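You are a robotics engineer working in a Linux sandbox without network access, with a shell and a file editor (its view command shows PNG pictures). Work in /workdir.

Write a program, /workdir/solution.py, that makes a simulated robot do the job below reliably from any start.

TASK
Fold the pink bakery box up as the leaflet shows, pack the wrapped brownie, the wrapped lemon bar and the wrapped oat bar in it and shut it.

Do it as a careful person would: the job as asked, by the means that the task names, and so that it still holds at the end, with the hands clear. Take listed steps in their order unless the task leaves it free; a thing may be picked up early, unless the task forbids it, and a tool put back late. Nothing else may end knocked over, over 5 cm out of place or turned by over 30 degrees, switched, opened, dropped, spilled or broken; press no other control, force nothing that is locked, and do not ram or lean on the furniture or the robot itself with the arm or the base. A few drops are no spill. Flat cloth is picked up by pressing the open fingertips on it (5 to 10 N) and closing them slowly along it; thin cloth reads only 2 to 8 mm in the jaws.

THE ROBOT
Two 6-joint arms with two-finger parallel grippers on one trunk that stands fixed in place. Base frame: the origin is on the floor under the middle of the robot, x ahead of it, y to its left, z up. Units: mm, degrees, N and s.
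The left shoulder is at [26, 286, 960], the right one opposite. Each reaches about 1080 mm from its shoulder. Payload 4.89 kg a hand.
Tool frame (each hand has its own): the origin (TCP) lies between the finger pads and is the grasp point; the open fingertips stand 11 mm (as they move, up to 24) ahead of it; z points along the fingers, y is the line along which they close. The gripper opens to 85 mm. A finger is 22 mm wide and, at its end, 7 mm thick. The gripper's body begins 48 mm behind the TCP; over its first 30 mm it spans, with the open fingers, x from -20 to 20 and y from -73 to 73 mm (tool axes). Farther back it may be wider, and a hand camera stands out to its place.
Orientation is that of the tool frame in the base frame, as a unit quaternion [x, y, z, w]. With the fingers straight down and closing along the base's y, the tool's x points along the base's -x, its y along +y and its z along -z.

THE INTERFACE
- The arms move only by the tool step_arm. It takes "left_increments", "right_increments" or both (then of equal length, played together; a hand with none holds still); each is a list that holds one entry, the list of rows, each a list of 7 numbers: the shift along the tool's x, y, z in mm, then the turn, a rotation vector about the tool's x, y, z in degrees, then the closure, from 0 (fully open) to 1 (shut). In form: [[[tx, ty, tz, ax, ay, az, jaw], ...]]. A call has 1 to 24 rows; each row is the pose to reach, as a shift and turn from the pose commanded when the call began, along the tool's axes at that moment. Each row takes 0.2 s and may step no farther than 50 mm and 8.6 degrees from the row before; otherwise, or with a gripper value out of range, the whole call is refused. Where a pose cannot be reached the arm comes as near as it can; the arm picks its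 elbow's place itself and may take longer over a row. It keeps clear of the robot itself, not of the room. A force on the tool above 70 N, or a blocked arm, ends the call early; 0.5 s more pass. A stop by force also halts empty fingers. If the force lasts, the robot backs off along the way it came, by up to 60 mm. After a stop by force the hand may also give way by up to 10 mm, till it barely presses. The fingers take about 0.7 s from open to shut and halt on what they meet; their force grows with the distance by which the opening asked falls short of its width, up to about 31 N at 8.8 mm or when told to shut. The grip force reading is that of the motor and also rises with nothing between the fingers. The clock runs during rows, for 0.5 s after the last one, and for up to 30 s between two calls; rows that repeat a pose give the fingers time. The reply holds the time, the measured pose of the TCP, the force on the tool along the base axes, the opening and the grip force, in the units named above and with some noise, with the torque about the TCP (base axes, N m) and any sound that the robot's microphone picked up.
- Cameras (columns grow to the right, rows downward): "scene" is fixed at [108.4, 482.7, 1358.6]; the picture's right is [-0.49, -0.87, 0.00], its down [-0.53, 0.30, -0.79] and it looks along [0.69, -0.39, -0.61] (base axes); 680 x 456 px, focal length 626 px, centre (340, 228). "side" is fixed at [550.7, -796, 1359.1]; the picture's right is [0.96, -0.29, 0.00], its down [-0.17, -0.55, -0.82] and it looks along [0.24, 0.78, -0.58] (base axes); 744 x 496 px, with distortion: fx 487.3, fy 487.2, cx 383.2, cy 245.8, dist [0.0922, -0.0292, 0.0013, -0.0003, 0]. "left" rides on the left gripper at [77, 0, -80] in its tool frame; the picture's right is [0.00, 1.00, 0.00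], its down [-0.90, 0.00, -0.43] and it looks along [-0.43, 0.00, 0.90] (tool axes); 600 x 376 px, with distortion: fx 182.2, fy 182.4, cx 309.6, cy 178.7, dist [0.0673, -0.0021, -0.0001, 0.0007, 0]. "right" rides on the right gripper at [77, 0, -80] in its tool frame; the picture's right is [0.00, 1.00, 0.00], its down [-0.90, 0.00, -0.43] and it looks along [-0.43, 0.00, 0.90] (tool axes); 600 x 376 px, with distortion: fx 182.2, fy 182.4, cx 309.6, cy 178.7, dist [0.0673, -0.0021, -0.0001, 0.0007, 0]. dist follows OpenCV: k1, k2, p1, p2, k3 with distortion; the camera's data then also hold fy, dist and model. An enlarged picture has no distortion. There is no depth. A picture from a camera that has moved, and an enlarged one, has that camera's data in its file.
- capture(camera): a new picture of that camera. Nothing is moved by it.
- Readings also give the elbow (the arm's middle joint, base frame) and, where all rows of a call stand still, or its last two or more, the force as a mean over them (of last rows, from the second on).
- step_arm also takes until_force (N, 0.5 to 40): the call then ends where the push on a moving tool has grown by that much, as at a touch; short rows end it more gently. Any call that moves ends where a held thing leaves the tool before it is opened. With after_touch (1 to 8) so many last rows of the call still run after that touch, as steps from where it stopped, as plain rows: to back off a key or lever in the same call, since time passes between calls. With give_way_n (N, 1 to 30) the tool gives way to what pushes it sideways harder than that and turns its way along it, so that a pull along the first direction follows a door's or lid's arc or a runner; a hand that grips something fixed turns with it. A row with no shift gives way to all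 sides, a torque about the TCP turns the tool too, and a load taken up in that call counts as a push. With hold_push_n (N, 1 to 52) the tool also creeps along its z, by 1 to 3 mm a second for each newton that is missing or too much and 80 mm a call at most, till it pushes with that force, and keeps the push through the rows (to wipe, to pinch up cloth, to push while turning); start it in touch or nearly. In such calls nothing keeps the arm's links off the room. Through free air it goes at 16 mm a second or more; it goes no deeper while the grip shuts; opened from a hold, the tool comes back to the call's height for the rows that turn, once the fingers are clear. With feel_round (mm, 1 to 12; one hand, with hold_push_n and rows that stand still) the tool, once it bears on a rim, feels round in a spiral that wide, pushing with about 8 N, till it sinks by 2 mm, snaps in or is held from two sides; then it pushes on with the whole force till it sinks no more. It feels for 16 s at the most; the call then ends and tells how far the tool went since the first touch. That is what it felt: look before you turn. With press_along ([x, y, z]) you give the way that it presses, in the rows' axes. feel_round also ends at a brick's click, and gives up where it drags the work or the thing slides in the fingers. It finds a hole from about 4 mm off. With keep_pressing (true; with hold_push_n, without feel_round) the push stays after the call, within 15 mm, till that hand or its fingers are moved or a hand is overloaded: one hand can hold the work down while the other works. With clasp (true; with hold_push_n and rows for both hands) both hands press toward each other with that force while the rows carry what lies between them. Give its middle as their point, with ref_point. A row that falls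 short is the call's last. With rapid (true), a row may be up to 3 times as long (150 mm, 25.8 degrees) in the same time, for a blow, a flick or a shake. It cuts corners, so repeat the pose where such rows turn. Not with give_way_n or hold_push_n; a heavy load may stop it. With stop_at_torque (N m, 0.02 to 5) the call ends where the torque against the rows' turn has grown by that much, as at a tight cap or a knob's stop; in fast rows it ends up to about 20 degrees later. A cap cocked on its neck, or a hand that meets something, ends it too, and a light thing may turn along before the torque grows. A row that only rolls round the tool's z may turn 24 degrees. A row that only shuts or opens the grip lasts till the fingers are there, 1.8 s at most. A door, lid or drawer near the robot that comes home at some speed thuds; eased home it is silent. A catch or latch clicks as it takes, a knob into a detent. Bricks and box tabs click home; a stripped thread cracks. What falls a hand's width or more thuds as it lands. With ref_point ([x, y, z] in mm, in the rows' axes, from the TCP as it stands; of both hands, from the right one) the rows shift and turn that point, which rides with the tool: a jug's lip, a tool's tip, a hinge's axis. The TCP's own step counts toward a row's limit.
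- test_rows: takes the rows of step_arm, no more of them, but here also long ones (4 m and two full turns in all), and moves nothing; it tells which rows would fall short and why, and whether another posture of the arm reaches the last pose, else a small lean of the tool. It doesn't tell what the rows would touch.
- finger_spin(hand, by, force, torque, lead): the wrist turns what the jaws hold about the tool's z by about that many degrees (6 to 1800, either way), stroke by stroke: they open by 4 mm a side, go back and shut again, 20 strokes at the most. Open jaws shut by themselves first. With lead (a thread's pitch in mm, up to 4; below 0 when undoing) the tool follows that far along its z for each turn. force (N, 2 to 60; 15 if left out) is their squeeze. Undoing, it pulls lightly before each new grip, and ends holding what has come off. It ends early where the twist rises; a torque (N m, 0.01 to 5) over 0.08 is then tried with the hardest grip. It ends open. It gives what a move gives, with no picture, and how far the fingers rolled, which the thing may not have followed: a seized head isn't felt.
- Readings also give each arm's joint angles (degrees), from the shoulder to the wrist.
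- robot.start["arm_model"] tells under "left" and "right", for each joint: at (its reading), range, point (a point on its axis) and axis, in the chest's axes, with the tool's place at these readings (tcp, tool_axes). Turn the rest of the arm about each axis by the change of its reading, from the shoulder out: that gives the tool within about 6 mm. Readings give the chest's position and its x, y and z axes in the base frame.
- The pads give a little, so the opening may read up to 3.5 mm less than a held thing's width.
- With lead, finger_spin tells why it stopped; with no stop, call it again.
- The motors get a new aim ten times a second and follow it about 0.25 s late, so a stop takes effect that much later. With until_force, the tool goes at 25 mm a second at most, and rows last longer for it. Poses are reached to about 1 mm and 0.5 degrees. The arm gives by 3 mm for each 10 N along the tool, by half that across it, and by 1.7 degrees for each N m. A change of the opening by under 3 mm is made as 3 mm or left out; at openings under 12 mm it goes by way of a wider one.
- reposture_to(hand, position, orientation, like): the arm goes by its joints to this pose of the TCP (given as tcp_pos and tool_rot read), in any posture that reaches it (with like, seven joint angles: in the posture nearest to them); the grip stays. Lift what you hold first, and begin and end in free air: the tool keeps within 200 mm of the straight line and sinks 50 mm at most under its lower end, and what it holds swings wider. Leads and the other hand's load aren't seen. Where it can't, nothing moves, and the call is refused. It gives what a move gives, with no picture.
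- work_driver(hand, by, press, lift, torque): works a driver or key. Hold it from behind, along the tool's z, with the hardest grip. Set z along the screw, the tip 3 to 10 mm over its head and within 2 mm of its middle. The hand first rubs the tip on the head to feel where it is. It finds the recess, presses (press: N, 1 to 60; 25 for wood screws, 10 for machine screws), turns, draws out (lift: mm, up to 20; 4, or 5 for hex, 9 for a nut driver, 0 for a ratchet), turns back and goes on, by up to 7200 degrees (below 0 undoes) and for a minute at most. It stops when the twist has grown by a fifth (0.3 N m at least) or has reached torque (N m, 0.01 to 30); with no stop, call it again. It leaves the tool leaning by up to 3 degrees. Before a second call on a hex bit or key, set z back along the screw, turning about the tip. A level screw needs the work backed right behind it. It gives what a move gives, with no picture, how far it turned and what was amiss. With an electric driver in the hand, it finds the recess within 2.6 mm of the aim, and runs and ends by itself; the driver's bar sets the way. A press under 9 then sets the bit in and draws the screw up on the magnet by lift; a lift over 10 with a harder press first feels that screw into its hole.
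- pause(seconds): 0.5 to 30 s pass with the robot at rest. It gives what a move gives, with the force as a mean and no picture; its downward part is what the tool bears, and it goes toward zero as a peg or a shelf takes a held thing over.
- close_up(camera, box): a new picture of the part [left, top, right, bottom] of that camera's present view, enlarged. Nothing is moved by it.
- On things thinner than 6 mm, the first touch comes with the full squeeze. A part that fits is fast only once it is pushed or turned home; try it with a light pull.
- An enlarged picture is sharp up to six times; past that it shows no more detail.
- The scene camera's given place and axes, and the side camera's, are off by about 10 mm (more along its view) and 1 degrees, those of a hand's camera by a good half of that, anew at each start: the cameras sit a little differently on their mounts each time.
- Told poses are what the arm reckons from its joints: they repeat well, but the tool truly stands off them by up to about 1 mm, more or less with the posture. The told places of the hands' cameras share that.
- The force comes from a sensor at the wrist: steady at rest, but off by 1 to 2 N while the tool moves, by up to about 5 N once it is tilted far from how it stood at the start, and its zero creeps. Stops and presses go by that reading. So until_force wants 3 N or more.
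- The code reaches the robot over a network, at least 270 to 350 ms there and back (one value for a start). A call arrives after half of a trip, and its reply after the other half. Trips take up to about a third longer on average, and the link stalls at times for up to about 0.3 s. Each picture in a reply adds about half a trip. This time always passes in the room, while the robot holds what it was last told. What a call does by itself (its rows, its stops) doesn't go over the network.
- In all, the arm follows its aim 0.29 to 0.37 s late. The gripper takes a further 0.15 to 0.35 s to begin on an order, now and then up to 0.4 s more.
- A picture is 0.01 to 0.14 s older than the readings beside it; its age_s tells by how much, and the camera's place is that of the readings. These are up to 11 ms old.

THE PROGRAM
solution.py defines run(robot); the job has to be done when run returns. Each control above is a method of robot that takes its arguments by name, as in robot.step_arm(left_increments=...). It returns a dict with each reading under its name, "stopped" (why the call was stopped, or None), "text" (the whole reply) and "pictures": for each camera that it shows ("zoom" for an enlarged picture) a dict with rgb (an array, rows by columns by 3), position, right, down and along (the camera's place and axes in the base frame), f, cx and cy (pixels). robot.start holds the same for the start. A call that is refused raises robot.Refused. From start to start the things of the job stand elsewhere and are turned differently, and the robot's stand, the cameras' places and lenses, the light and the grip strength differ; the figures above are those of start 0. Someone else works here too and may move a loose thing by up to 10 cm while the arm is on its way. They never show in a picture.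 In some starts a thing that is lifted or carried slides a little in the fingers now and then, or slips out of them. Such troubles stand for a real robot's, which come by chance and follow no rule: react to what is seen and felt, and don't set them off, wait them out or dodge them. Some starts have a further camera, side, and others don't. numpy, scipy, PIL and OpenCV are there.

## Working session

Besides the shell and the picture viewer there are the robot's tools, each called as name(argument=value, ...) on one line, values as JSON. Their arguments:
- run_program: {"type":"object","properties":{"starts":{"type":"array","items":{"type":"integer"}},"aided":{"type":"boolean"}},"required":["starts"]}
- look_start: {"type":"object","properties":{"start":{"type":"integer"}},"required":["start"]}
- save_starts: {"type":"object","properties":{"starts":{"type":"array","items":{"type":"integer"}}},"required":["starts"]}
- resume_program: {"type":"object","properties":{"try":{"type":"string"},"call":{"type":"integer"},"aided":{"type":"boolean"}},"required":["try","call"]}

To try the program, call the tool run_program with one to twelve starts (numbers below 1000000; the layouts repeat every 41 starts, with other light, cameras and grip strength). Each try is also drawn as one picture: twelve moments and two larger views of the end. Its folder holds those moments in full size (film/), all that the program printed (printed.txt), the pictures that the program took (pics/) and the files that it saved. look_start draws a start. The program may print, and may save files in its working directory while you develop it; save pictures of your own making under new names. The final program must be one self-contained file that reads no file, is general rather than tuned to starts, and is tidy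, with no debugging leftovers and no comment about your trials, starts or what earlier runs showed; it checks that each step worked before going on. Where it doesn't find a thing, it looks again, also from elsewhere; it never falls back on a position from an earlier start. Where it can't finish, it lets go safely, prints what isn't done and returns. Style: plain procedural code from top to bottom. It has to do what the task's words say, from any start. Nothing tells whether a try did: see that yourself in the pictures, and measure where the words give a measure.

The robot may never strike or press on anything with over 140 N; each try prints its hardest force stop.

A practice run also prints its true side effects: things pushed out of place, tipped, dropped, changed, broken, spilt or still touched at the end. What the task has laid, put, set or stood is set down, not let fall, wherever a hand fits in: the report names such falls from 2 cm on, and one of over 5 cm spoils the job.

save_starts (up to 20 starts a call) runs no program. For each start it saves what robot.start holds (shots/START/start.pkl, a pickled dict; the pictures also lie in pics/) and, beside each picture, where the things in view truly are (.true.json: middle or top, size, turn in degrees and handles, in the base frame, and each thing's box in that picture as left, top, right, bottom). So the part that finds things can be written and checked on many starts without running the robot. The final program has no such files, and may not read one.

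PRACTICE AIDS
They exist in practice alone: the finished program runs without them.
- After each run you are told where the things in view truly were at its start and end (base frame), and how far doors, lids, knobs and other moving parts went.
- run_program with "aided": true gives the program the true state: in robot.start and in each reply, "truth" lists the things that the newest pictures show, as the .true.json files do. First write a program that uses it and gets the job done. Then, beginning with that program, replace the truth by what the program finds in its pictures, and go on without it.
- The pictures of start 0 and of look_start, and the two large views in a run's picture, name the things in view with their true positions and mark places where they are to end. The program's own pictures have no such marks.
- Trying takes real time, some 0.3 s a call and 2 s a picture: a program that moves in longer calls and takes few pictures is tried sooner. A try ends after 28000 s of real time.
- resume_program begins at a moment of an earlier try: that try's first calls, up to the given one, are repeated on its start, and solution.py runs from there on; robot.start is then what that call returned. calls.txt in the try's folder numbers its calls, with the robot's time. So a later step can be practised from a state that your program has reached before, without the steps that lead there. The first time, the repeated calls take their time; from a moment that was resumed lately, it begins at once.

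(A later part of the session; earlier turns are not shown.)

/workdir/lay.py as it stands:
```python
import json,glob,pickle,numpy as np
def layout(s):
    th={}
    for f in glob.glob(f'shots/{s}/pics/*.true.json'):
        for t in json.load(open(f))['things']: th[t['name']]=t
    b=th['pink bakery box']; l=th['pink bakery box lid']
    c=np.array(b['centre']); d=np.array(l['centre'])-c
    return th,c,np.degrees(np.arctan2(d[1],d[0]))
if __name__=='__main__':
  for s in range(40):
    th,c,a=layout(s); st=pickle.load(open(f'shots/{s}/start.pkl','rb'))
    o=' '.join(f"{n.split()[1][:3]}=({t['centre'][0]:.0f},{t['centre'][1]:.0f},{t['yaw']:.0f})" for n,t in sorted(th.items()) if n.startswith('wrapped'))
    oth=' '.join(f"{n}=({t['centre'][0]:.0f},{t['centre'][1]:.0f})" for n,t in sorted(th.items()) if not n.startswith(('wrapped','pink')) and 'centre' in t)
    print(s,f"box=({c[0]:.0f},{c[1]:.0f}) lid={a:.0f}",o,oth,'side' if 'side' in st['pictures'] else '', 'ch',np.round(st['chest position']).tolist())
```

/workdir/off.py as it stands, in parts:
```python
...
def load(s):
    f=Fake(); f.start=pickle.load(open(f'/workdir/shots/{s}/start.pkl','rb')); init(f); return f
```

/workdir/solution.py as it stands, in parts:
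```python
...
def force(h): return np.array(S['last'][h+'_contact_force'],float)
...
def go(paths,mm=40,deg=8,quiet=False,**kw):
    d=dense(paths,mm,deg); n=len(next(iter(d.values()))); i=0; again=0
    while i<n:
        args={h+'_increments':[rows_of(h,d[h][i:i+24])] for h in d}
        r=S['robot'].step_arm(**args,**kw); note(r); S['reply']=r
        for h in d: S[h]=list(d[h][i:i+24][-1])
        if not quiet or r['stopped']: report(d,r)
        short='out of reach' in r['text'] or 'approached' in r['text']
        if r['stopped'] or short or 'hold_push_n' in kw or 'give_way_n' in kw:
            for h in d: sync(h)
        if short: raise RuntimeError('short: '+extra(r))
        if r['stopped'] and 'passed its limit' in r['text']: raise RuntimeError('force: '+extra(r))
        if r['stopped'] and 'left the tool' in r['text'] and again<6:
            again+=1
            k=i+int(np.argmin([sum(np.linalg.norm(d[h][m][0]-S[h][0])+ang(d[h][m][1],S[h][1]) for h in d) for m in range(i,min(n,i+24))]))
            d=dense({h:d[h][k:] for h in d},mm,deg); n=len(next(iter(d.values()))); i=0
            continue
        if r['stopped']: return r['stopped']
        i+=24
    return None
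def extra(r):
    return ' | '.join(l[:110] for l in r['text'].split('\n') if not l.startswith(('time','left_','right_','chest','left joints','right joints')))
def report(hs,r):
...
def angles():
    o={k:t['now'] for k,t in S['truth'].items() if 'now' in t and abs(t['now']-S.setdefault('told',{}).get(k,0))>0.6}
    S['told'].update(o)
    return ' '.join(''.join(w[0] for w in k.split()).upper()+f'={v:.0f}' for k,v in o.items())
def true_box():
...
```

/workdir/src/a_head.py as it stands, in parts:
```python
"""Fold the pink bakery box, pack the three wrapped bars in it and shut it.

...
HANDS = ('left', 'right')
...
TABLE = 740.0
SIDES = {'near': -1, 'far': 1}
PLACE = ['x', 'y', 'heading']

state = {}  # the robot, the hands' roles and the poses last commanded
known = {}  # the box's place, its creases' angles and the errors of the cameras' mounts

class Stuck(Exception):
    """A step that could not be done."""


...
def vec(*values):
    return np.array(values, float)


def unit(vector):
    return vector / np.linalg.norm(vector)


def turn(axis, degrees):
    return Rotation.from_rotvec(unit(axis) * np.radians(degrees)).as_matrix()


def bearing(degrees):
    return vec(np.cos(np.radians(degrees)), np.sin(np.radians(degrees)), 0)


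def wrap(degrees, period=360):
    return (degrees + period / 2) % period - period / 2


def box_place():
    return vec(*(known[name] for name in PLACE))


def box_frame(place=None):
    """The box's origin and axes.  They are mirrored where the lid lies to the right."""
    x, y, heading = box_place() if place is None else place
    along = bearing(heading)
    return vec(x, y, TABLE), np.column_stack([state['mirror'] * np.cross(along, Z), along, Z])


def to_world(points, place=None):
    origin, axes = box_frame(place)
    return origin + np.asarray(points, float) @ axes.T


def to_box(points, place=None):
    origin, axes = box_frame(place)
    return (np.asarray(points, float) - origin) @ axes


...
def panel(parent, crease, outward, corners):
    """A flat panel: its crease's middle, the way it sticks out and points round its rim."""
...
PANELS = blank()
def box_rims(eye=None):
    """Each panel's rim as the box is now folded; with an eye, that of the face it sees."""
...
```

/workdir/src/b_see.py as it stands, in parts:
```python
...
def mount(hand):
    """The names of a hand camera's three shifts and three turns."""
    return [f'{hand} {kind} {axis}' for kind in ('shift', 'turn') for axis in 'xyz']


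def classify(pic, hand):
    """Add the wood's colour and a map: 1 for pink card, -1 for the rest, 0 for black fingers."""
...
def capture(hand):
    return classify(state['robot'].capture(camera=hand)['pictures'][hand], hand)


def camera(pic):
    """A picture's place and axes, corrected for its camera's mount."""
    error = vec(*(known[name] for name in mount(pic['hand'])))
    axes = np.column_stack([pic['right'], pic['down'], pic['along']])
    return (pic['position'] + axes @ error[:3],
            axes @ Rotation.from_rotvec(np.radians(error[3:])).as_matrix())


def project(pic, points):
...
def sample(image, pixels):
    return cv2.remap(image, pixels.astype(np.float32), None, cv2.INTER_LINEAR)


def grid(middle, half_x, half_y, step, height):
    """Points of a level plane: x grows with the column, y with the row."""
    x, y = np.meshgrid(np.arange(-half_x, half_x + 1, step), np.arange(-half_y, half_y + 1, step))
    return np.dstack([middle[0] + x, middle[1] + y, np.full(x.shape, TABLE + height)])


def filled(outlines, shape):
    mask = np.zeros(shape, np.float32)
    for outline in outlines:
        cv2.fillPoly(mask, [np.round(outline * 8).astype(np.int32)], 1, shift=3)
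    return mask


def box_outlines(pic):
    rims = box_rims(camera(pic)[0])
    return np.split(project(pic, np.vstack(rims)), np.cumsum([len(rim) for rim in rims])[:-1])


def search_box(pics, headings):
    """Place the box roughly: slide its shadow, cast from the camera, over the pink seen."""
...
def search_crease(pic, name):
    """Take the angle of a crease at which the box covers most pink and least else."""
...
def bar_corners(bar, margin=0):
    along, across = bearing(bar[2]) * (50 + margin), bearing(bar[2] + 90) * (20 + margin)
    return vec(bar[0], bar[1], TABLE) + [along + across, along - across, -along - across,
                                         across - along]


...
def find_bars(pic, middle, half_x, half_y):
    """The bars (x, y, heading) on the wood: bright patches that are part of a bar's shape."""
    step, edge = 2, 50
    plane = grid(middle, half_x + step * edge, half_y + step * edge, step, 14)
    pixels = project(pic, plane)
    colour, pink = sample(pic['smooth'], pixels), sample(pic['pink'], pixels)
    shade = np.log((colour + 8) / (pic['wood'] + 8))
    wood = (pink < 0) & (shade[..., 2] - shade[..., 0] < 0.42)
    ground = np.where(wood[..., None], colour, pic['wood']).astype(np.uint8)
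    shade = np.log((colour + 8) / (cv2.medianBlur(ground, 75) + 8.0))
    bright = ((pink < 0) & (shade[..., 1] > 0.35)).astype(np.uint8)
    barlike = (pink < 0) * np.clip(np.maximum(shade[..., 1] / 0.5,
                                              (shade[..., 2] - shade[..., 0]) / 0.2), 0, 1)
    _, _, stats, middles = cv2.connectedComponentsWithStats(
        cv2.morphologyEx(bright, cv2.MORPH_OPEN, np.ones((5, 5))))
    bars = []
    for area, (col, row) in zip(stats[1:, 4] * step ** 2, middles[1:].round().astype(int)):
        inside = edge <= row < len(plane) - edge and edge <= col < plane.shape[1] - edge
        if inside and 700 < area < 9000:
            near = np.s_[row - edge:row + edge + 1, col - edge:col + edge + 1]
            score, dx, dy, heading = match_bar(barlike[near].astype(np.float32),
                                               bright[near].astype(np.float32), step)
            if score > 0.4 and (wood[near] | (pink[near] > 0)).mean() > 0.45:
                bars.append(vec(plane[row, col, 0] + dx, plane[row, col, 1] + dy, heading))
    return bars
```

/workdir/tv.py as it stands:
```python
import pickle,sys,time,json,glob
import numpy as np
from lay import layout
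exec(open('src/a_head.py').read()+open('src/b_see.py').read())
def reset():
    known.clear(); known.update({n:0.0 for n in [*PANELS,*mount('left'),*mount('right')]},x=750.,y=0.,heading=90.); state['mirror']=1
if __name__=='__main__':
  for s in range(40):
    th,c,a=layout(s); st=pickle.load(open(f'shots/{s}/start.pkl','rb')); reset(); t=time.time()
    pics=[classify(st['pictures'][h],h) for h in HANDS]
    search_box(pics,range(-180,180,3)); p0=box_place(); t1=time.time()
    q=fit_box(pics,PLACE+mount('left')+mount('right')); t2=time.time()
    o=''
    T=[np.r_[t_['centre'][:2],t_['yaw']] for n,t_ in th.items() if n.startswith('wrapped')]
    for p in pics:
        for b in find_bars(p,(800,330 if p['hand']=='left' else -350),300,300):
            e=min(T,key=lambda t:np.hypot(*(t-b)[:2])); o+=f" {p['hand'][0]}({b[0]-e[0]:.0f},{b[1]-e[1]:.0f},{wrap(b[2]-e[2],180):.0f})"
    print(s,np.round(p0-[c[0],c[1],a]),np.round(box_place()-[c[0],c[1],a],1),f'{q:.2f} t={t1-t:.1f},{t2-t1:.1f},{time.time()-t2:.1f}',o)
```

View /workdir/pics/m.png

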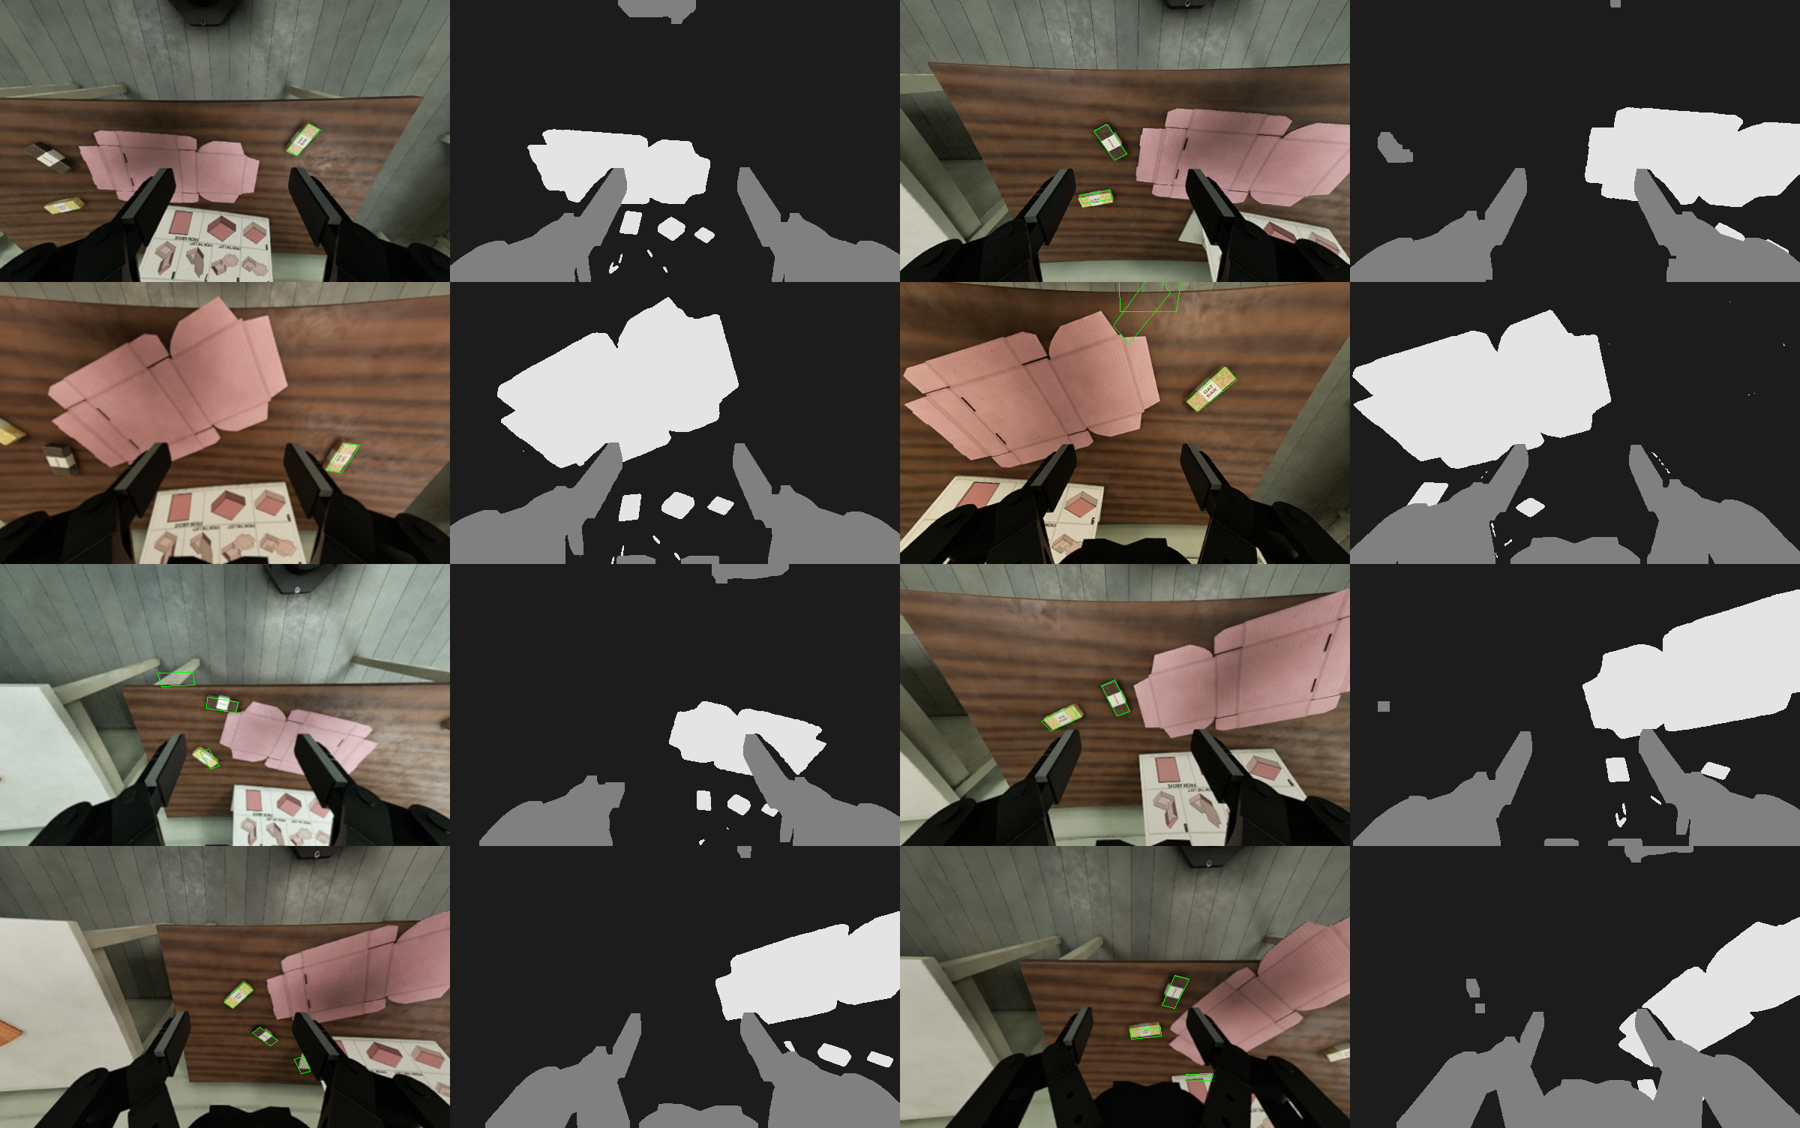

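```bash
cd /workdir/src; python3 - <<'E'
s=open('b_see.py').read()
old=s[s.index("            if score > 0.4 and (wood[near]"):s.index("    return bars")]
new='''            bar = vec(plane[row, col, 0] + dx, plane[row, col, 1] + dy, heading)
            inner, outer = (filled([(bar_corners(bar, margin) - plane[0, 0])[:, :2] / step],
                                   wood.shape) for margin in (10, 26))
            if score > 0.35 and (wood | (pink > 0))[outer > inner].mean() > 0.75:
                bars.append(bar)
'''
open('b_see.py','w').write(s.replace(old,new))
E
cat > c_move.py <<'E'
# ---------------------------------------------------------------- moving
# A pose is (place of the TCP, the tool's axes, opening); None keeps what is commanded.

def other(hand):
    return HANDS[hand == 'left']


def own(hand):
    """The direction, in box axes, of the end of the blank at which this hand works."""
    return -V if hand == state['front'] else V


def shoulder(hand):
    """Where the arm's first axis meets the plane of the table."""
    point = vec(*state['robot'].start['arm_model'][hand]['point'][0])
    return vec(*(point + state['robot'].start['chest position'])[:2], TABLE)


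def lean(toward, degrees):
    """The direction of fingers that point down from a wrist that leans `toward`."""
    return -Z * np.cos(np.radians(degrees)) - unit(toward) * np.sin(np.radians(degrees))


def tip_length(gap):
    """How far the fingertips stand ahead of the TCP."""
    return np.sqrt(57.1 ** 2 - (gap / 2 - 5.5) ** 2) - 32.2


def world_pose(tip, pointing, camera_side, gap):
    x = unit(camera_side - pointing * (camera_side @ pointing))
    axes = np.column_stack([x, np.cross(pointing, x), pointing])
    return tip - pointing * tip_length(gap), axes, gap


def pose(tip, pointing, camera_side, gap, pad=None):
    """A pose in box axes.  `tip` lies between the fingertips, or on the one that faces `pad`."""
    axes = box_frame()[1]
    place, tool, _ = world_pose(to_world(tip), axes @ pointing, axes @ camera_side, gap)
    if pad is not None:
        place = place + tool[:, 1] * np.sign(tool[:, 1] @ axes @ pad) * gap / 2
    return place, tool, gap


def shifted(start, shift):
    return start[0] + shift, start[1], start[2]


def measured(hand):
    readings = state['readings']
    return (vec(*readings[hand + '_tcp_pos']),
            Rotation.from_quat(readings[hand + '_tool_rot']).as_matrix(), state[hand][2])


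def tip_of(hand):
    place, tool, gap = measured(hand)
    return to_box(place + tool[:, 2] * tip_length(gap))


def force_on(hand):
    return vec(*state['readings'][hand + '_contact_force']) @ box_frame()[1]


def gap_of(hand):
    return state['readings'][hand + '_finger_gap']


def twist(start, end):
    return Rotation.from_matrix(start[1].T @ end[1]).as_rotvec(degrees=True)


def spaced(paths, mm, deg):
    """Cut the hands' paths into equally many rows of at most `mm` and `deg`."""
    rows = {hand: [state[hand]] for hand in paths}
    for i in range(max(map(len, paths.values()))):
        legs = {}
        for hand, path in paths.items():
            start, end = rows[hand][-1], path[min(i, len(path) - 1)]
            legs[hand] = start, [a if b is None else b for a, b in zip(start, end)]
        count = max(max(np.linalg.norm(b[0] - a[0]) / mm, np.linalg.norm(twist(a, b)) / deg)
                    for a, b in legs.values())
        count = max(1, int(np.ceil(count - 1e-6)))
        for hand, (a, b) in legs.items():
            for share in np.arange(1, count + 1) / count:
                part = Rotation.from_rotvec(twist(a, b) * share, degrees=True).as_matrix()
                rows[hand].append((a[0] + (b[0] - a[0]) * share, a[1] @ part, b[2]))
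    return {hand: poses[1:] for hand, poses in rows.items()}


def note(reply):
    state['readings'].update(reply)
    state['clicks'] += reply['text'].count('click')
    return reply


def move(paths, mm=40, deg=8, **options):
    """Play the hands' paths together.  True if a touch that was asked for ended them."""
    rows = spaced(paths, mm, deg)
    while all(rows.values()):
        call = {hand: poses[:24] for hand, poses in rows.items()}
        increments = {
            hand + '_increments': [[[*((p[0] - state[hand][0]) @ state[hand][1]).tolist(),
                                     *twist(state[hand], p).tolist(),
                                     float(np.clip(1 - p[2] / 85, 0, 1))] for p in poses]]
            for hand, poses in call.items()}
        reply = note(state['robot'].step_arm(**increments, **options))
        short = 'out of reach' in reply['text'] or 'approached' in reply['text']
        for hand, poses in call.items():
            state[hand] = poses[-1]
            if reply['stopped'] or short or 'hold_push_n' in options:
                state[hand] = measured(hand)
        if short:
            raise Missed('a pose is out of reach')
        if not reply['stopped']:
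            rows = {hand: poses[24:] for hand, poses in rows.items()}
        elif 'as was asked' in reply['text']:
            return True
        elif 'left the tool' in reply['text'] and not state['carrying']:
            # Fingers that leave the card they pressed on count as having lost a load.
            left = [sum(np.linalg.norm(call[h][i][0] - state[h][0])
                        + np.linalg.norm(twist(state[h], call[h][i])) for h in call)
                    for i in range(min(map(len, call.values())))]
            rows = spaced({hand: rows[hand][np.argmin(left):] for hand in rows}, mm, deg)
        else:
            raise Missed(f"a move was stopped ({reply['stopped']})")
    return False


def pause(seconds):
    note(state['robot'].pause(seconds=seconds))


def press(paths, force, **options):
    """Play paths while the hands push straight down with this force."""
    state['pressing'].update(paths)
    down = -Z @ state[next(iter(paths))][1]
    move(paths, hold_push_n=force, press_along=down.tolist(), **options)


def release(hands):
    """Lift the hands that were pressing, and learn where their commands now stand."""
    hands = [hand for hand in hands if hand in state['pressing']]
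    if hands:
        move({hand: [shifted(state[hand], 45 * Z)] for hand in hands})
        state.update({hand: measured(hand) for hand in hands})
        state['pressing'].difference_update(hands)


def camera_bearing(tool):
    """Where the hand's camera stands round the wrist; 0 is toward the robot."""
    return np.degrees(np.arctan2(-tool[1, 0], -tool[0, 0]))


def travel(goals, height=None):
    """Go up, across and down.  The cameras turn by way of the robot's side, as the wrists must."""
    release(goals)
    height = height or max(TABLE + 110, np.vstack(box_rims())[:, 2].max() + 55)
    paths = {}
    for hand, goal in goals.items():
        up, over = (shifted(p, Z * max(0, height - p[0][2])) for p in (state[hand], goal))
        a, b = camera_bearing(up[1]), camera_bearing(over[1])
        halfway = up[1] @ Rotation.from_rotvec(twist(up, over) / 2, degrees=True).as_matrix()
        if abs(a - b) > 100:
            halfway = turn(Z, (a + b) / 2) @ world_pose(Z, -Z, -X, 0)[1]
        paths[hand] = [up, ((up[0] + over[0]) / 2, halfway, goal[2]), over, goal]
    move(paths)


def aside(hand, distance):
    """A pose above the hand's own end of the work, out of the other one's way."""
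    side = 1 if hand == 'left' else -1
    return world_pose(vec(660, known['y'] + side * distance, TABLE + 210), -Z, side * Y, 45)


def hold_down(hand, u, v, z=3, tilt=30, force=35):
    """Pin the card with open fingertips until this hand is next moved."""
    at = lambda above: pose((u, v, z + above), lean(own(hand), tilt), own(hand), 45)
    travel({hand: at(17), other(hand): aside(other(hand), max(120, 190 - v * own(hand)[1]))})
    move({hand: [at(5)]}, mm=6)
    press({hand: [STILL] * 6}, force, keep_pressing=True)
    if abs(tip_of(hand)[2] - z - 4) > 7:
        raise Missed('the holding hand did not come down on the card')


E
python3 - <<'E'
s=open('a_head.py').read()
s=s.replace('''class Stuck(Exception):
    """A step that could not be done."""
''','''class Missed(Exception):
    """A try at a step went wrong; look and try again."""


class Stuck(Exception):
    """The job cannot go on."""
''').replace("PLACE = ['x', 'y', 'heading']\n","PLACE = ['x', 'y', 'heading']\nSTILL = (None, None, None)\n")
open('a_head.py','w').write(s)
E
cat > d_bars.py <<'E'
# ---------------------------------------------------------------- finding the things

def survey(attempt=0):
    """A picture of each half of the table; later attempts are taken from other places."""
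    x, y = ((590, 330), (620, 430), (560, 230))[attempt % 3]
    travel({hand: world_pose(vec(x, side * y, TABLE + 370), lean(-X, 22), -X, 85)
            for hand, side in zip(HANDS, (1, -1))})
    return [capture(hand) for hand in HANDS]


def find_blank():
    """Find the flat blank and give the hands their roles."""
    for attempt in range(3):
        pics = survey(attempt)
        search_box(pics, range(-180, 180, 3))
        fits = []
        for heading in known['heading'] + vec(0, 180):
            known.update(dict.fromkeys(mount('left') + mount('right'), 0.0))
            search_box(pics, heading + np.arange(-6, 7, 2))
            fits.append((fit_box(pics, PLACE + mount('left') + mount('right')), dict(known)))
        agreement, values = max(fits, key=lambda fit: fit[0])
        known.update(values)
        if agreement > 0.7:
            state['mirror'] = 1 if bearing(known['heading'])[1] > 0 else -1
            state['back'], state['front'] = HANDS[::state['mirror']]
            return pics
    raise Stuck('the flat box was not found')


def find_loose_bars(count, pics=None):
    """Find this many bars on the table, looking from elsewhere while some are missing."""
    bars = []
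    for attempt in range(3):
        pics = pics if pics and not attempt else survey(attempt)
        for pic, side in zip(pics, (1, -1)):
            for bar in find_bars(pic, (820, side * 340), 300, 350):
                in_box = np.abs(to_box(bar_corners(bar).mean(0))).max() < 100
                if not in_box and all(np.linalg.norm((bar - b)[:2]) > 35 for b in bars):
                    bars.append(bar)
        if len(bars) >= count:
            state['bars'], state['survey'] = bars, pics
            return
    raise Stuck(f'only {len(bars)} of {count} bars were found on the table')


def view(v, camera_bearing=0, height=260):
    """A pose of the front hand from which its camera looks down on the box."""
    side = turn(Z, camera_bearing) @ -X
    place = to_world((0, v, height)) - 20 * side
    return world_pose(np.minimum(place, (760, np.inf, np.inf)), -Z, side, 85)


def look(creases=()):
    """Find the box again and measure these creases."""
    front, back = state['front'], state['back']
    for v, height in ((50, 250), (0, 340), (120, 300)):
        travel({front: view(v, 0, height), back: aside(back, 470)})
        pic, before = capture(front), dict(known)
        search_box([pic], known['heading'] + np.arange(-36, 37, 3))
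        fit_box([pic], PLACE)
        for name in creases:
            search_crease(pic, name)
        if fit_box([pic], PLACE + list(creases)) > 0.65:
            return pic
        known.update(before)
    raise Stuck('the box was not recognised')


def calibrate():
    """Learn the front camera's mount from pictures of the flat blank with the wrist turned."""
    front, pics = state['front'], []
    for v, angle in ((150, -80), (50, 0), (-30, 80)):
        travel({front: view(v, angle * state['mirror'], 250)})
        pics.append(capture(front))
    for _ in range(2):
        agreement = fit_box(pics, PLACE + mount(front))
    if agreement < 0.7:
        raise Missed('the pictures of the blank do not agree')


# ---------------------------------------------------------------- handling the bars

def hand_for(bar):
    return HANDS[int(bar[1] < 0)]


def bar_grip(bar, tilt=0):
    """The open hand round a bar's middle, leaning along the bar toward its own shoulder."""
    along = bearing(bar[2])
    inward = along * np.sign(along @ (shoulder(hand_for(bar)) - vec(*bar[:2], TABLE)))
    tip = vec(*bar[:2], TABLE + 5 + 11 * np.sin(np.radians(tilt)))
    return world_pose(tip, lean(inward, tilt), -along * np.sign(along[0]), BAR_GRIP)


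def needed_tilt(bar):
    """The least lean at which the arm reaches a bar."""
    def stretch(tilt):
        place, tool, _ = bar_grip(bar, tilt)
        return np.linalg.norm((place - 220 * tool[:, 2] - shoulder(hand_for(bar)))[:2])

    tilts = (0, 10, 20, 30)
    return next((tilt for tilt in tilts if stretch(tilt) < 905), min(tilts, key=stretch))


def pick_up(bar):
    """Look at a bar from close by, grip it lightly and lift it.  Gives the hand and the grip."""
    hand, tilt = hand_for(bar), needed_tilt(bar)
    for _ in range(3):
        place, tool, _ = bar_grip(bar, tilt)
        travel({hand: (place + 115 * Z, tool, 85), other(hand): aside(other(hand), 330)})
        seen = find_bars(capture(hand), bar, 130, 130)
        if not seen:
            break
        nearest = min(seen, key=lambda b: np.linalg.norm((b - bar)[:2]))
        moved = np.linalg.norm((nearest - bar)[:2]) > 25 or abs(wrap(nearest - bar, 180)[2]) > 25
        bar[:] = nearest
        tilt = needed_tilt(bar)
        if moved:
            continue
        place, tool, _ = grip = bar_grip(bar, tilt)
        move({hand: [(place + 60 * Z, tool, 64), (place + 22 * Z, tool, 64)]}, mm=25)
        if move({hand: [(place + 2 * Z, tool, 64)]}, mm=4, until_force=4):
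            break
        move({hand: [(place, tool, 48)] * 3 + [grip] * 4})
        state['carrying'] = hand
        move({hand: [shifted(grip, 20 * Z)] * 3}, mm=7)
        if not holds_bar(hand):
            break
        return hand, grip
    raise Missed('a bar was not picked up')


def holds_bar(hand):
    return gap_of(hand) > BAR_GRIP + 0.4


def put_down(hand, goal, opening, height=None):
    """Carry the held bar over, lower it until it rests and let go."""
    travel({hand: shifted(goal, 70 * Z)}, height)
    if not holds_bar(hand):
        raise Missed('a bar slipped out of the fingers')
    move({hand: [shifted(goal, 22 * Z)]}, mm=15)
    move({hand: [goal]}, mm=3, until_force=4)
    move({hand: [(None, None, opening)] * 4})
    state['carrying'] = None
    move({hand: [shifted(state[hand], 75 * Z)]}, mm=25)


# ---------------------------------------------------------------- making room

def work_place():
    """Where the box must lie for both arms to reach every panel."""
    return vec(700, -105 * state['mirror'], 90 * state['mirror'])


def way_to_work_place(count):
    change = work_place() - box_place()
    return box_place() + np.outer(np.linspace(0, 1, count), (*change[:2], wrap(change[2])))


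def in_the_way(bar):
    """Would the sliding blank, or the fingers that fold it, touch a bar that lies here?"""
    corners = bar_corners(bar)
    points = np.vstack([np.linspace(corners[i - 1], corners[i], 6) for i in range(4)])
    for place, margin in zip(way_to_work_place(9), (-99, 10, 15, 20, 20, 20, 20, 20, 38)):
        u, v, _ = to_box(points, place).T
        for half_width, start, end in ((145, -144, 295), (93, -199, 347)):
            if ((abs(u) < half_width + margin) & (v > start - margin) & (v < end + margin)).any():
                return True
    return False


def free_spot(bar):
    """The nearest bare wood within easy reach where a bar is out of the way."""
    hand, step = hand_for(bar), 5
    plane = grid((780, np.sign(bar[1]) * 420), 280, 330, step, 0)
    pic = state['survey'][HANDS.index(hand)]
    pixels = project(pic, plane)
    shade = np.log((sample(pic['smooth'], pixels) + 8) / (pic['wood'] + 8))
    table = (sample(pic['pink'], pixels) != 0) & (shade[..., 2] - shade[..., 0] < 0.42)
    table |= np.linalg.norm(plane[..., :2] - bar[:2], axis=2) < 62
    table = cv2.morphologyEx(table.astype(np.uint8), cv2.MORPH_CLOSE, np.ones((5, 5)))
    room = cv2.distanceTransform(np.pad(table, 1), cv2.DIST_L2, 5)[1:-1, 1:-1] * step
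    spots = plane[(room > 75) & (np.linalg.norm(plane - shoulder(hand), axis=2) < 880)][:, :2]
    for spot in spots[np.argsort(np.linalg.norm(spots - bar[:2], axis=1))]:
        spot = vec(*spot, bar[2])
        apart = all(np.linalg.norm((spot - b)[:2]) > 125 for b in state['bars'] if b is not bar)
        if apart and not any(in_the_way(spot + (0, dy, 0)) for dy in (-12, 12)):
            return spot
    raise Stuck('there is no free spot for a bar')


def shift_bar(bar):
    """Put a bar on a free spot."""
    hand, grip = pick_up(bar)
    spot = free_spot(bar)
    put_down(hand, shifted(grip, (spot - bar) * (1, 1, 0)), 64, TABLE + 90)
    bar[:] = spot


def clear_bars():
    for _ in range(8):
        blocking = [bar for bar in state['bars'] if in_the_way(bar)]
        if not blocking:
            return
        try:
            shift_bar(max(blocking, key=lambda bar: abs(bar[1])))
        except Missed as reason:
            let_go(reason)
            find_loose_bars(3)
    raise Stuck('the bars could not be moved out of the way')


def slide_box():
    """Press on the base and on the lid and slide the box to the work place."""
    starts = {}
    for hand, v in ((state['front'], -20), (state['back'], 215)):
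        spot = to_world((0, v, 9))
        inward = unit(shoulder(hand) - spot * (1, 1, 0) - TABLE * Z)
        starts[hand] = world_pose(spot, lean(inward, 15), inward, 60)
    travel({hand: shifted(start, 14 * Z) for hand, start in starts.items()})
    move({hand: [start] for hand, start in starts.items()}, mm=6)
    press({hand: [STILL] * 5 for hand in starts}, 15)
    way = way_to_work_place(6)
    press({hand: [(to_world(to_box(state[hand][0]), place),
                   turn(Z, place[2] - known['heading']) @ state[hand][1], None) for place in way]
           for hand in starts}, 15, mm=8, deg=2.5)
    known.update(zip(PLACE, way[-1]))


def arrange():
    """Bring the box to the work place if it is not there, with the bars out of its way."""
    for _ in range(6):
        if (np.abs(wrap(box_place() - work_place(), vec(1e4, 1e4, 360))) < (18, 20, 4)).all():
            return
        clear_bars()
        slide_box()
        look()
    raise Stuck('the box could not be slid within reach of both arms')


def let_go(reason):
    """After a miss: set down what is carried, open the hands and lift them."""
    print(f'{reason}.')
    hand, state['carrying'] = state['carrying'], None
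    if hand and holds_bar(hand):
        move({hand: [shifted(state[hand], Z * (TABLE + 25 - state[hand][0][2]))]},
             mm=5, until_force=4)
    release(HANDS)
    move({h: [(None, None, max(state[h][2], 48))] * 4 + [shifted(state[h], 60 * Z)[:2] + (None,)]
          for h in HANDS}, mm=20)


E
sed -i "s/^STILL = (None, None, None)/STILL = (None, None, None)\nBAR_GRIP = 38.0  # the opening that holds a 40 mm bar without denting it/" a_head.py
cat > z_hook.py <<'E'


# ================================================================ DEV HOOK
from PIL import Image
import pickle
TR={}; TOLD={}
def _truth(r):
    for t in r.get('truth') or []: TR[t['name'].replace('pink bakery box ','')]=dict(t,t=r.get('time'))
def _angles():
    o={k:t['now'] for k,t in TR.items() if 'now' in t and abs(t['now']-TOLD.get(k,0))>1.2}
    TOLD.update(o)
    return ' '.join(''.join(w[0] for w in k.split()).upper()+f'={v:.0f}' for k,v in o.items())
def _extra(r):
    s=' | '.join(l for l in r['text'].split('\n') if not l.startswith(('time','left_','right_','chest','left joints','right joints')))
    return s.replace('the force on the tool changed by as much as was asked','touch').replace('the held thing left the tool; the commanded pose is now the measured one','LEFT')[:state.get('w',60)]
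import sys
def _where():
    f=sys._getframe(2); n=[]
    while f and len(n)<4: n.append(f.f_code.co_name); f=f.f_back
    return [x for x in n if x not in ('move','_move','press','<genexpr>')][:2]
_note,_move,_capture,_fit,_pause=note,move,capture,fit_box,pause
def note(r):
    _truth(r); state['last']=r; return _note(r)
def _rep(hs,w,goal=None):
    r=state['last']; s=f"[{state['robot']._n} {r['time']:.0f}s {w[0]}]"
    for h in hs:
        s+=f" {h[0].upper()}{np.round(tip_of(h),1).tolist()}".replace(', ',',')
        if goal and goal[h][-1][0] is not None:
            e=measured(h)[0]-goal[h][-1][0]
            if np.abs(e).max()>2: s+=f" e={np.round(e@box_frame()[1]).astype(int).tolist()}".replace(', ',',')
        s+=f" F={np.round(force_on(h),1).tolist()} g={gap_of(h)}/{r.get(h+'_grasp_force')}".replace(', ',',')
    print(s,_extra(r),_angles())
def move(paths,*a,**k):
    w=_where()
    try: return _move(paths,*a,**k)
    finally:
        if 'last' in state and (w[0] not in ('travel','release','hold_down') or state['last']['stopped'] and 'left the' not in state['last']['text'] or 'reach' in state['last']['text'] or 'hold_push_n' in k): _rep(paths,w,paths)
def pause(s):
    _pause(s); _rep(HANDS,['pause'])
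NP=[0]
def capture(hand):
    r=state['robot'].capture(camera=hand); _truth(r); NP[0]+=1
    p=r['pictures'][hand]; pickle.dump((p,hand,dict(known),state['mirror'],r.get('truth'),_where()),open(f'c{NP[0]:02d}.pkl','wb'))
    return dict(classify(p,hand),n=NP[0])
def true_place():
    b=TR.get('pink bakery box')
    if not b: return None
    c=vec(*b['centre']); a=known['heading']+wrap(b['yaw']+90-known['heading'],180)
    return vec(c[0],c[1],a)
def fit_box(pics,names):
    q=_fit(pics,names); t=true_place()
    cr={n:round(known[n]) for n in names if n in PANELS}
    print(f"fit#{[p['n'] for p in pics]} q={q:.2f} {np.round(box_place(),1).tolist()} err={None if t is None else np.round(box_place()-t,1).tolist()}",cr or '',np.round([known[n] for n in names if ' shift ' in n or ' turn ' in n],1).tolist() or '',_angles())
    p=pics[-1]; im=cv2.resize(p['rgb'],None,fx=2,fy=2,interpolation=cv2.INTER_CUBIC)
    for o in box_outlines(p): cv2.polylines(im,[np.round((o*2+.5)*8).astype(np.int32)],True,(0,255,0),1,cv2.LINE_AA,3)
    Image.fromarray(im).save(f"f{p['n']:02d}.jpg",quality=85)
    return q
_find=find_bars
def find_bars(pic,*a):
    bars=_find(pic,*a); T=[np.r_[t['centre'][:2],t['yaw']] for n,t in TR.items() if n.startswith('wrapped')]
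    o=''
    for b in bars:
        o+=f' {np.round(b).astype(int).tolist()}'
        if T:
            e=min(T,key=lambda t:np.hypot(*(t-b)[:2])); o+=f"e({b[0]-e[0]:.0f},{b[1]-e[1]:.0f},{wrap(b[2]-e[2],180):.0f})"
    print(f"bars#{pic['n']}",o); return bars
def snap(name,at=(0,0,30),size=400,cam='side'):
    rb=state['robot']; c=state.setdefault('cams',{}).get(cam) or rb.start.get('pictures',{}).get(cam)
    if c is None: c=rb.capture(camera=cam)['pictures'][cam]
    state['cams'][cam]=c
    d=to_world(at)-c['position']; z=d@c['along']
    u=c['cx']+c['f']*(d@c['right'])/z; v=c['cy']+c['f']*(d@c['down'])/z; w=size/2*c['f']/z
    H,W=c['rgb'].shape[:2]
    try: r=rb.close_up(camera=cam,box=[int(max(0,u-w)),int(max(0,v-w*.67)),int(min(W,u+w)),int(min(H,v+w*.67))])
    except Exception as e: print('snap',e); return
    _truth(r); NP[0]+=1; Image.fromarray(r['pictures']['zoom']['rgb']).save(f"s{NP[0]:02d}_{name}.png"); print('snap',name,_angles())
def true_bars():
    print('true bars',{n.split()[1]:(np.round(to_box(t['centre'])).tolist(),round(wrap(t['yaw']-known['heading'],180)),t.get('tilt')) for n,t in TR.items() if n.startswith('wrapped')})
E
cat > y_run.py <<'E'
# ---------------------------------------------------------------- the job

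def begin(robot):
    state.update(robot=robot, readings=dict(robot.start), mirror=1, clicks=0, carrying=None,
                 pressing=set())
    known.update(dict.fromkeys([*PANELS, *mount('left'), *mount('right')], 0.0))
    known.update(zip(PLACE, work_place()))
    for hand in HANDS:
        state[hand] = None, None, gap_of(hand)
        state[hand] = measured(hand)
E
cat > ../dev/r.py <<'E'
def run(robot):
    global BAR_GRIP
    begin(robot); state['w']=200
    pics=find_blank()
    find_loose_bars(3,pics)
    print('in the way',[in_the_way(b) for b in state['bars']],'tilts',[needed_tilt(b) for b in state['bars']])
    for b in state['bars']:
        if in_the_way(b): print('spot',free_spot(b))
    for b,BAR_GRIP in zip(state['bars'],(39.0,38.0,36.0)):
        try:
            shift_bar(b)
        except Missed as e:
            let_go(e)
    arrange()
    calibrate()
    look()
E
cd ..; cat > mk.sh <<'E'
#!/bin/bash
# mk.sh dev : main + hook + dev/r.py ; mk.sh hook : main + hook ; mk.sh : main only
cd /workdir
case "$1" in
dev) cat src/[a-y]_*.py src/z_hook.py dev/r.py > solution.py;;
hook) cat src/[a-y]_*.py src/z_hook.py > solution.py;;
*) cat src/[a-y]_*.py > solution.py;;
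esac
python3 -m py_compile solution.py
E
./mk.sh dev; python3 tv.py | cut -c1-150 | awk '{$2=$3=$4="";print}' | grep -E '\(-?[0-9]{2,3},|,-?[0-9]{2,3}[,)]'; grep -o 'stopped in row 7.*' runs/016_start14/printed.txt | head -1; ls runs/016_start14; head -5 runs/016_start14/calls.txt
```

```text
1    [-0.5 5.2 0.2] 0.91 t=0.4,0.1,0.2 l(0,3,-1) r(0,5,-2) r(13,6,-3)
9    [-5. 1.4 0. ] 0.98 t=0.4,0.1,0.3 l(-3,1,-3) r(-87,-127,17) r(6,-1,8) r(1,1,-3)
10    -1.] [-3.5 3.1 0.1] 0.95 t=0.4,0.1,0.3 r(-14,0,0) r(-3,4,1)
14    -1.] [ 2.5 -0.1 0.1] 0.97 t=0.4,0.1,0.3 l(4,0,-2) r(2,2,1) r(12,2,1)
18    [-5.1 3.9 0.1] 0.98 t=0.4,0.1,0.2 l(-11,3,8) r(-4,3,-2) r(-2,6,-2)
20    [-4.7 -0.8 -0.3] 0.97 t=0.4,0.1,0.3 l(-3,-1,0) r(-4,-1,-11) r(-3,0,-1)
24    -1.] [-5.6 2.5 0.3] 1.00 t=0.4,0.1,0.2 r(-6,5,-2) r(-23,2,-4)
26    1.] [ 3.3 -1.3 0.1] 0.95 t=0.4,0.1,0.2 l(6,-3,1) r(3,11,0) r(2,3,-1)
27    -184.] [ 21.3 145.5 -183.2] 0.37 t=0.4,0.1,0.3 l(4,13,-1) r(7,-4,0) r(9,-4,-2)
30    0.] [-1.6 1.6 0.1] 1.00 t=0.4,0.1,0.2 l(-2,0,1) r(-16,4,1) r(-1,2,1)
31    [5.9 4.8 0.5] 0.95 t=0.4,0.1,0.3 l(4,2,-2) r(18,10,3) r(6,7,-5)
33    0.] [-2.3 -3.1 -0.1] 0.98 t=0.3,0.1,0.2 l(-15,-2,-17) r(-1,2,-4) r(-3,0,0)
36    [1.1 0.2 0. ] 0.98 t=0.4,0.1,0.3 r(11,7,6) r(2,2,-1)
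stopped in row 7 (right hand): the force on the tool changed by as much as was asked; the commanded pose now l LBE=87 RBE=86 LS=82 RS=81 RFE=87 LFE=90
calls.txt
film
film.png
pics
printed.txt
s01_pry.png
s02_up.png
s03_rel.png
s04_roll90.png
s05_roll130.png
s06_end.png
solution.py
1 1.1 s step_arm
2 2.2 s step_arm
3 6.5 s step_arm
4 8.5 s step_arm
5 12.1 s step_arm
```

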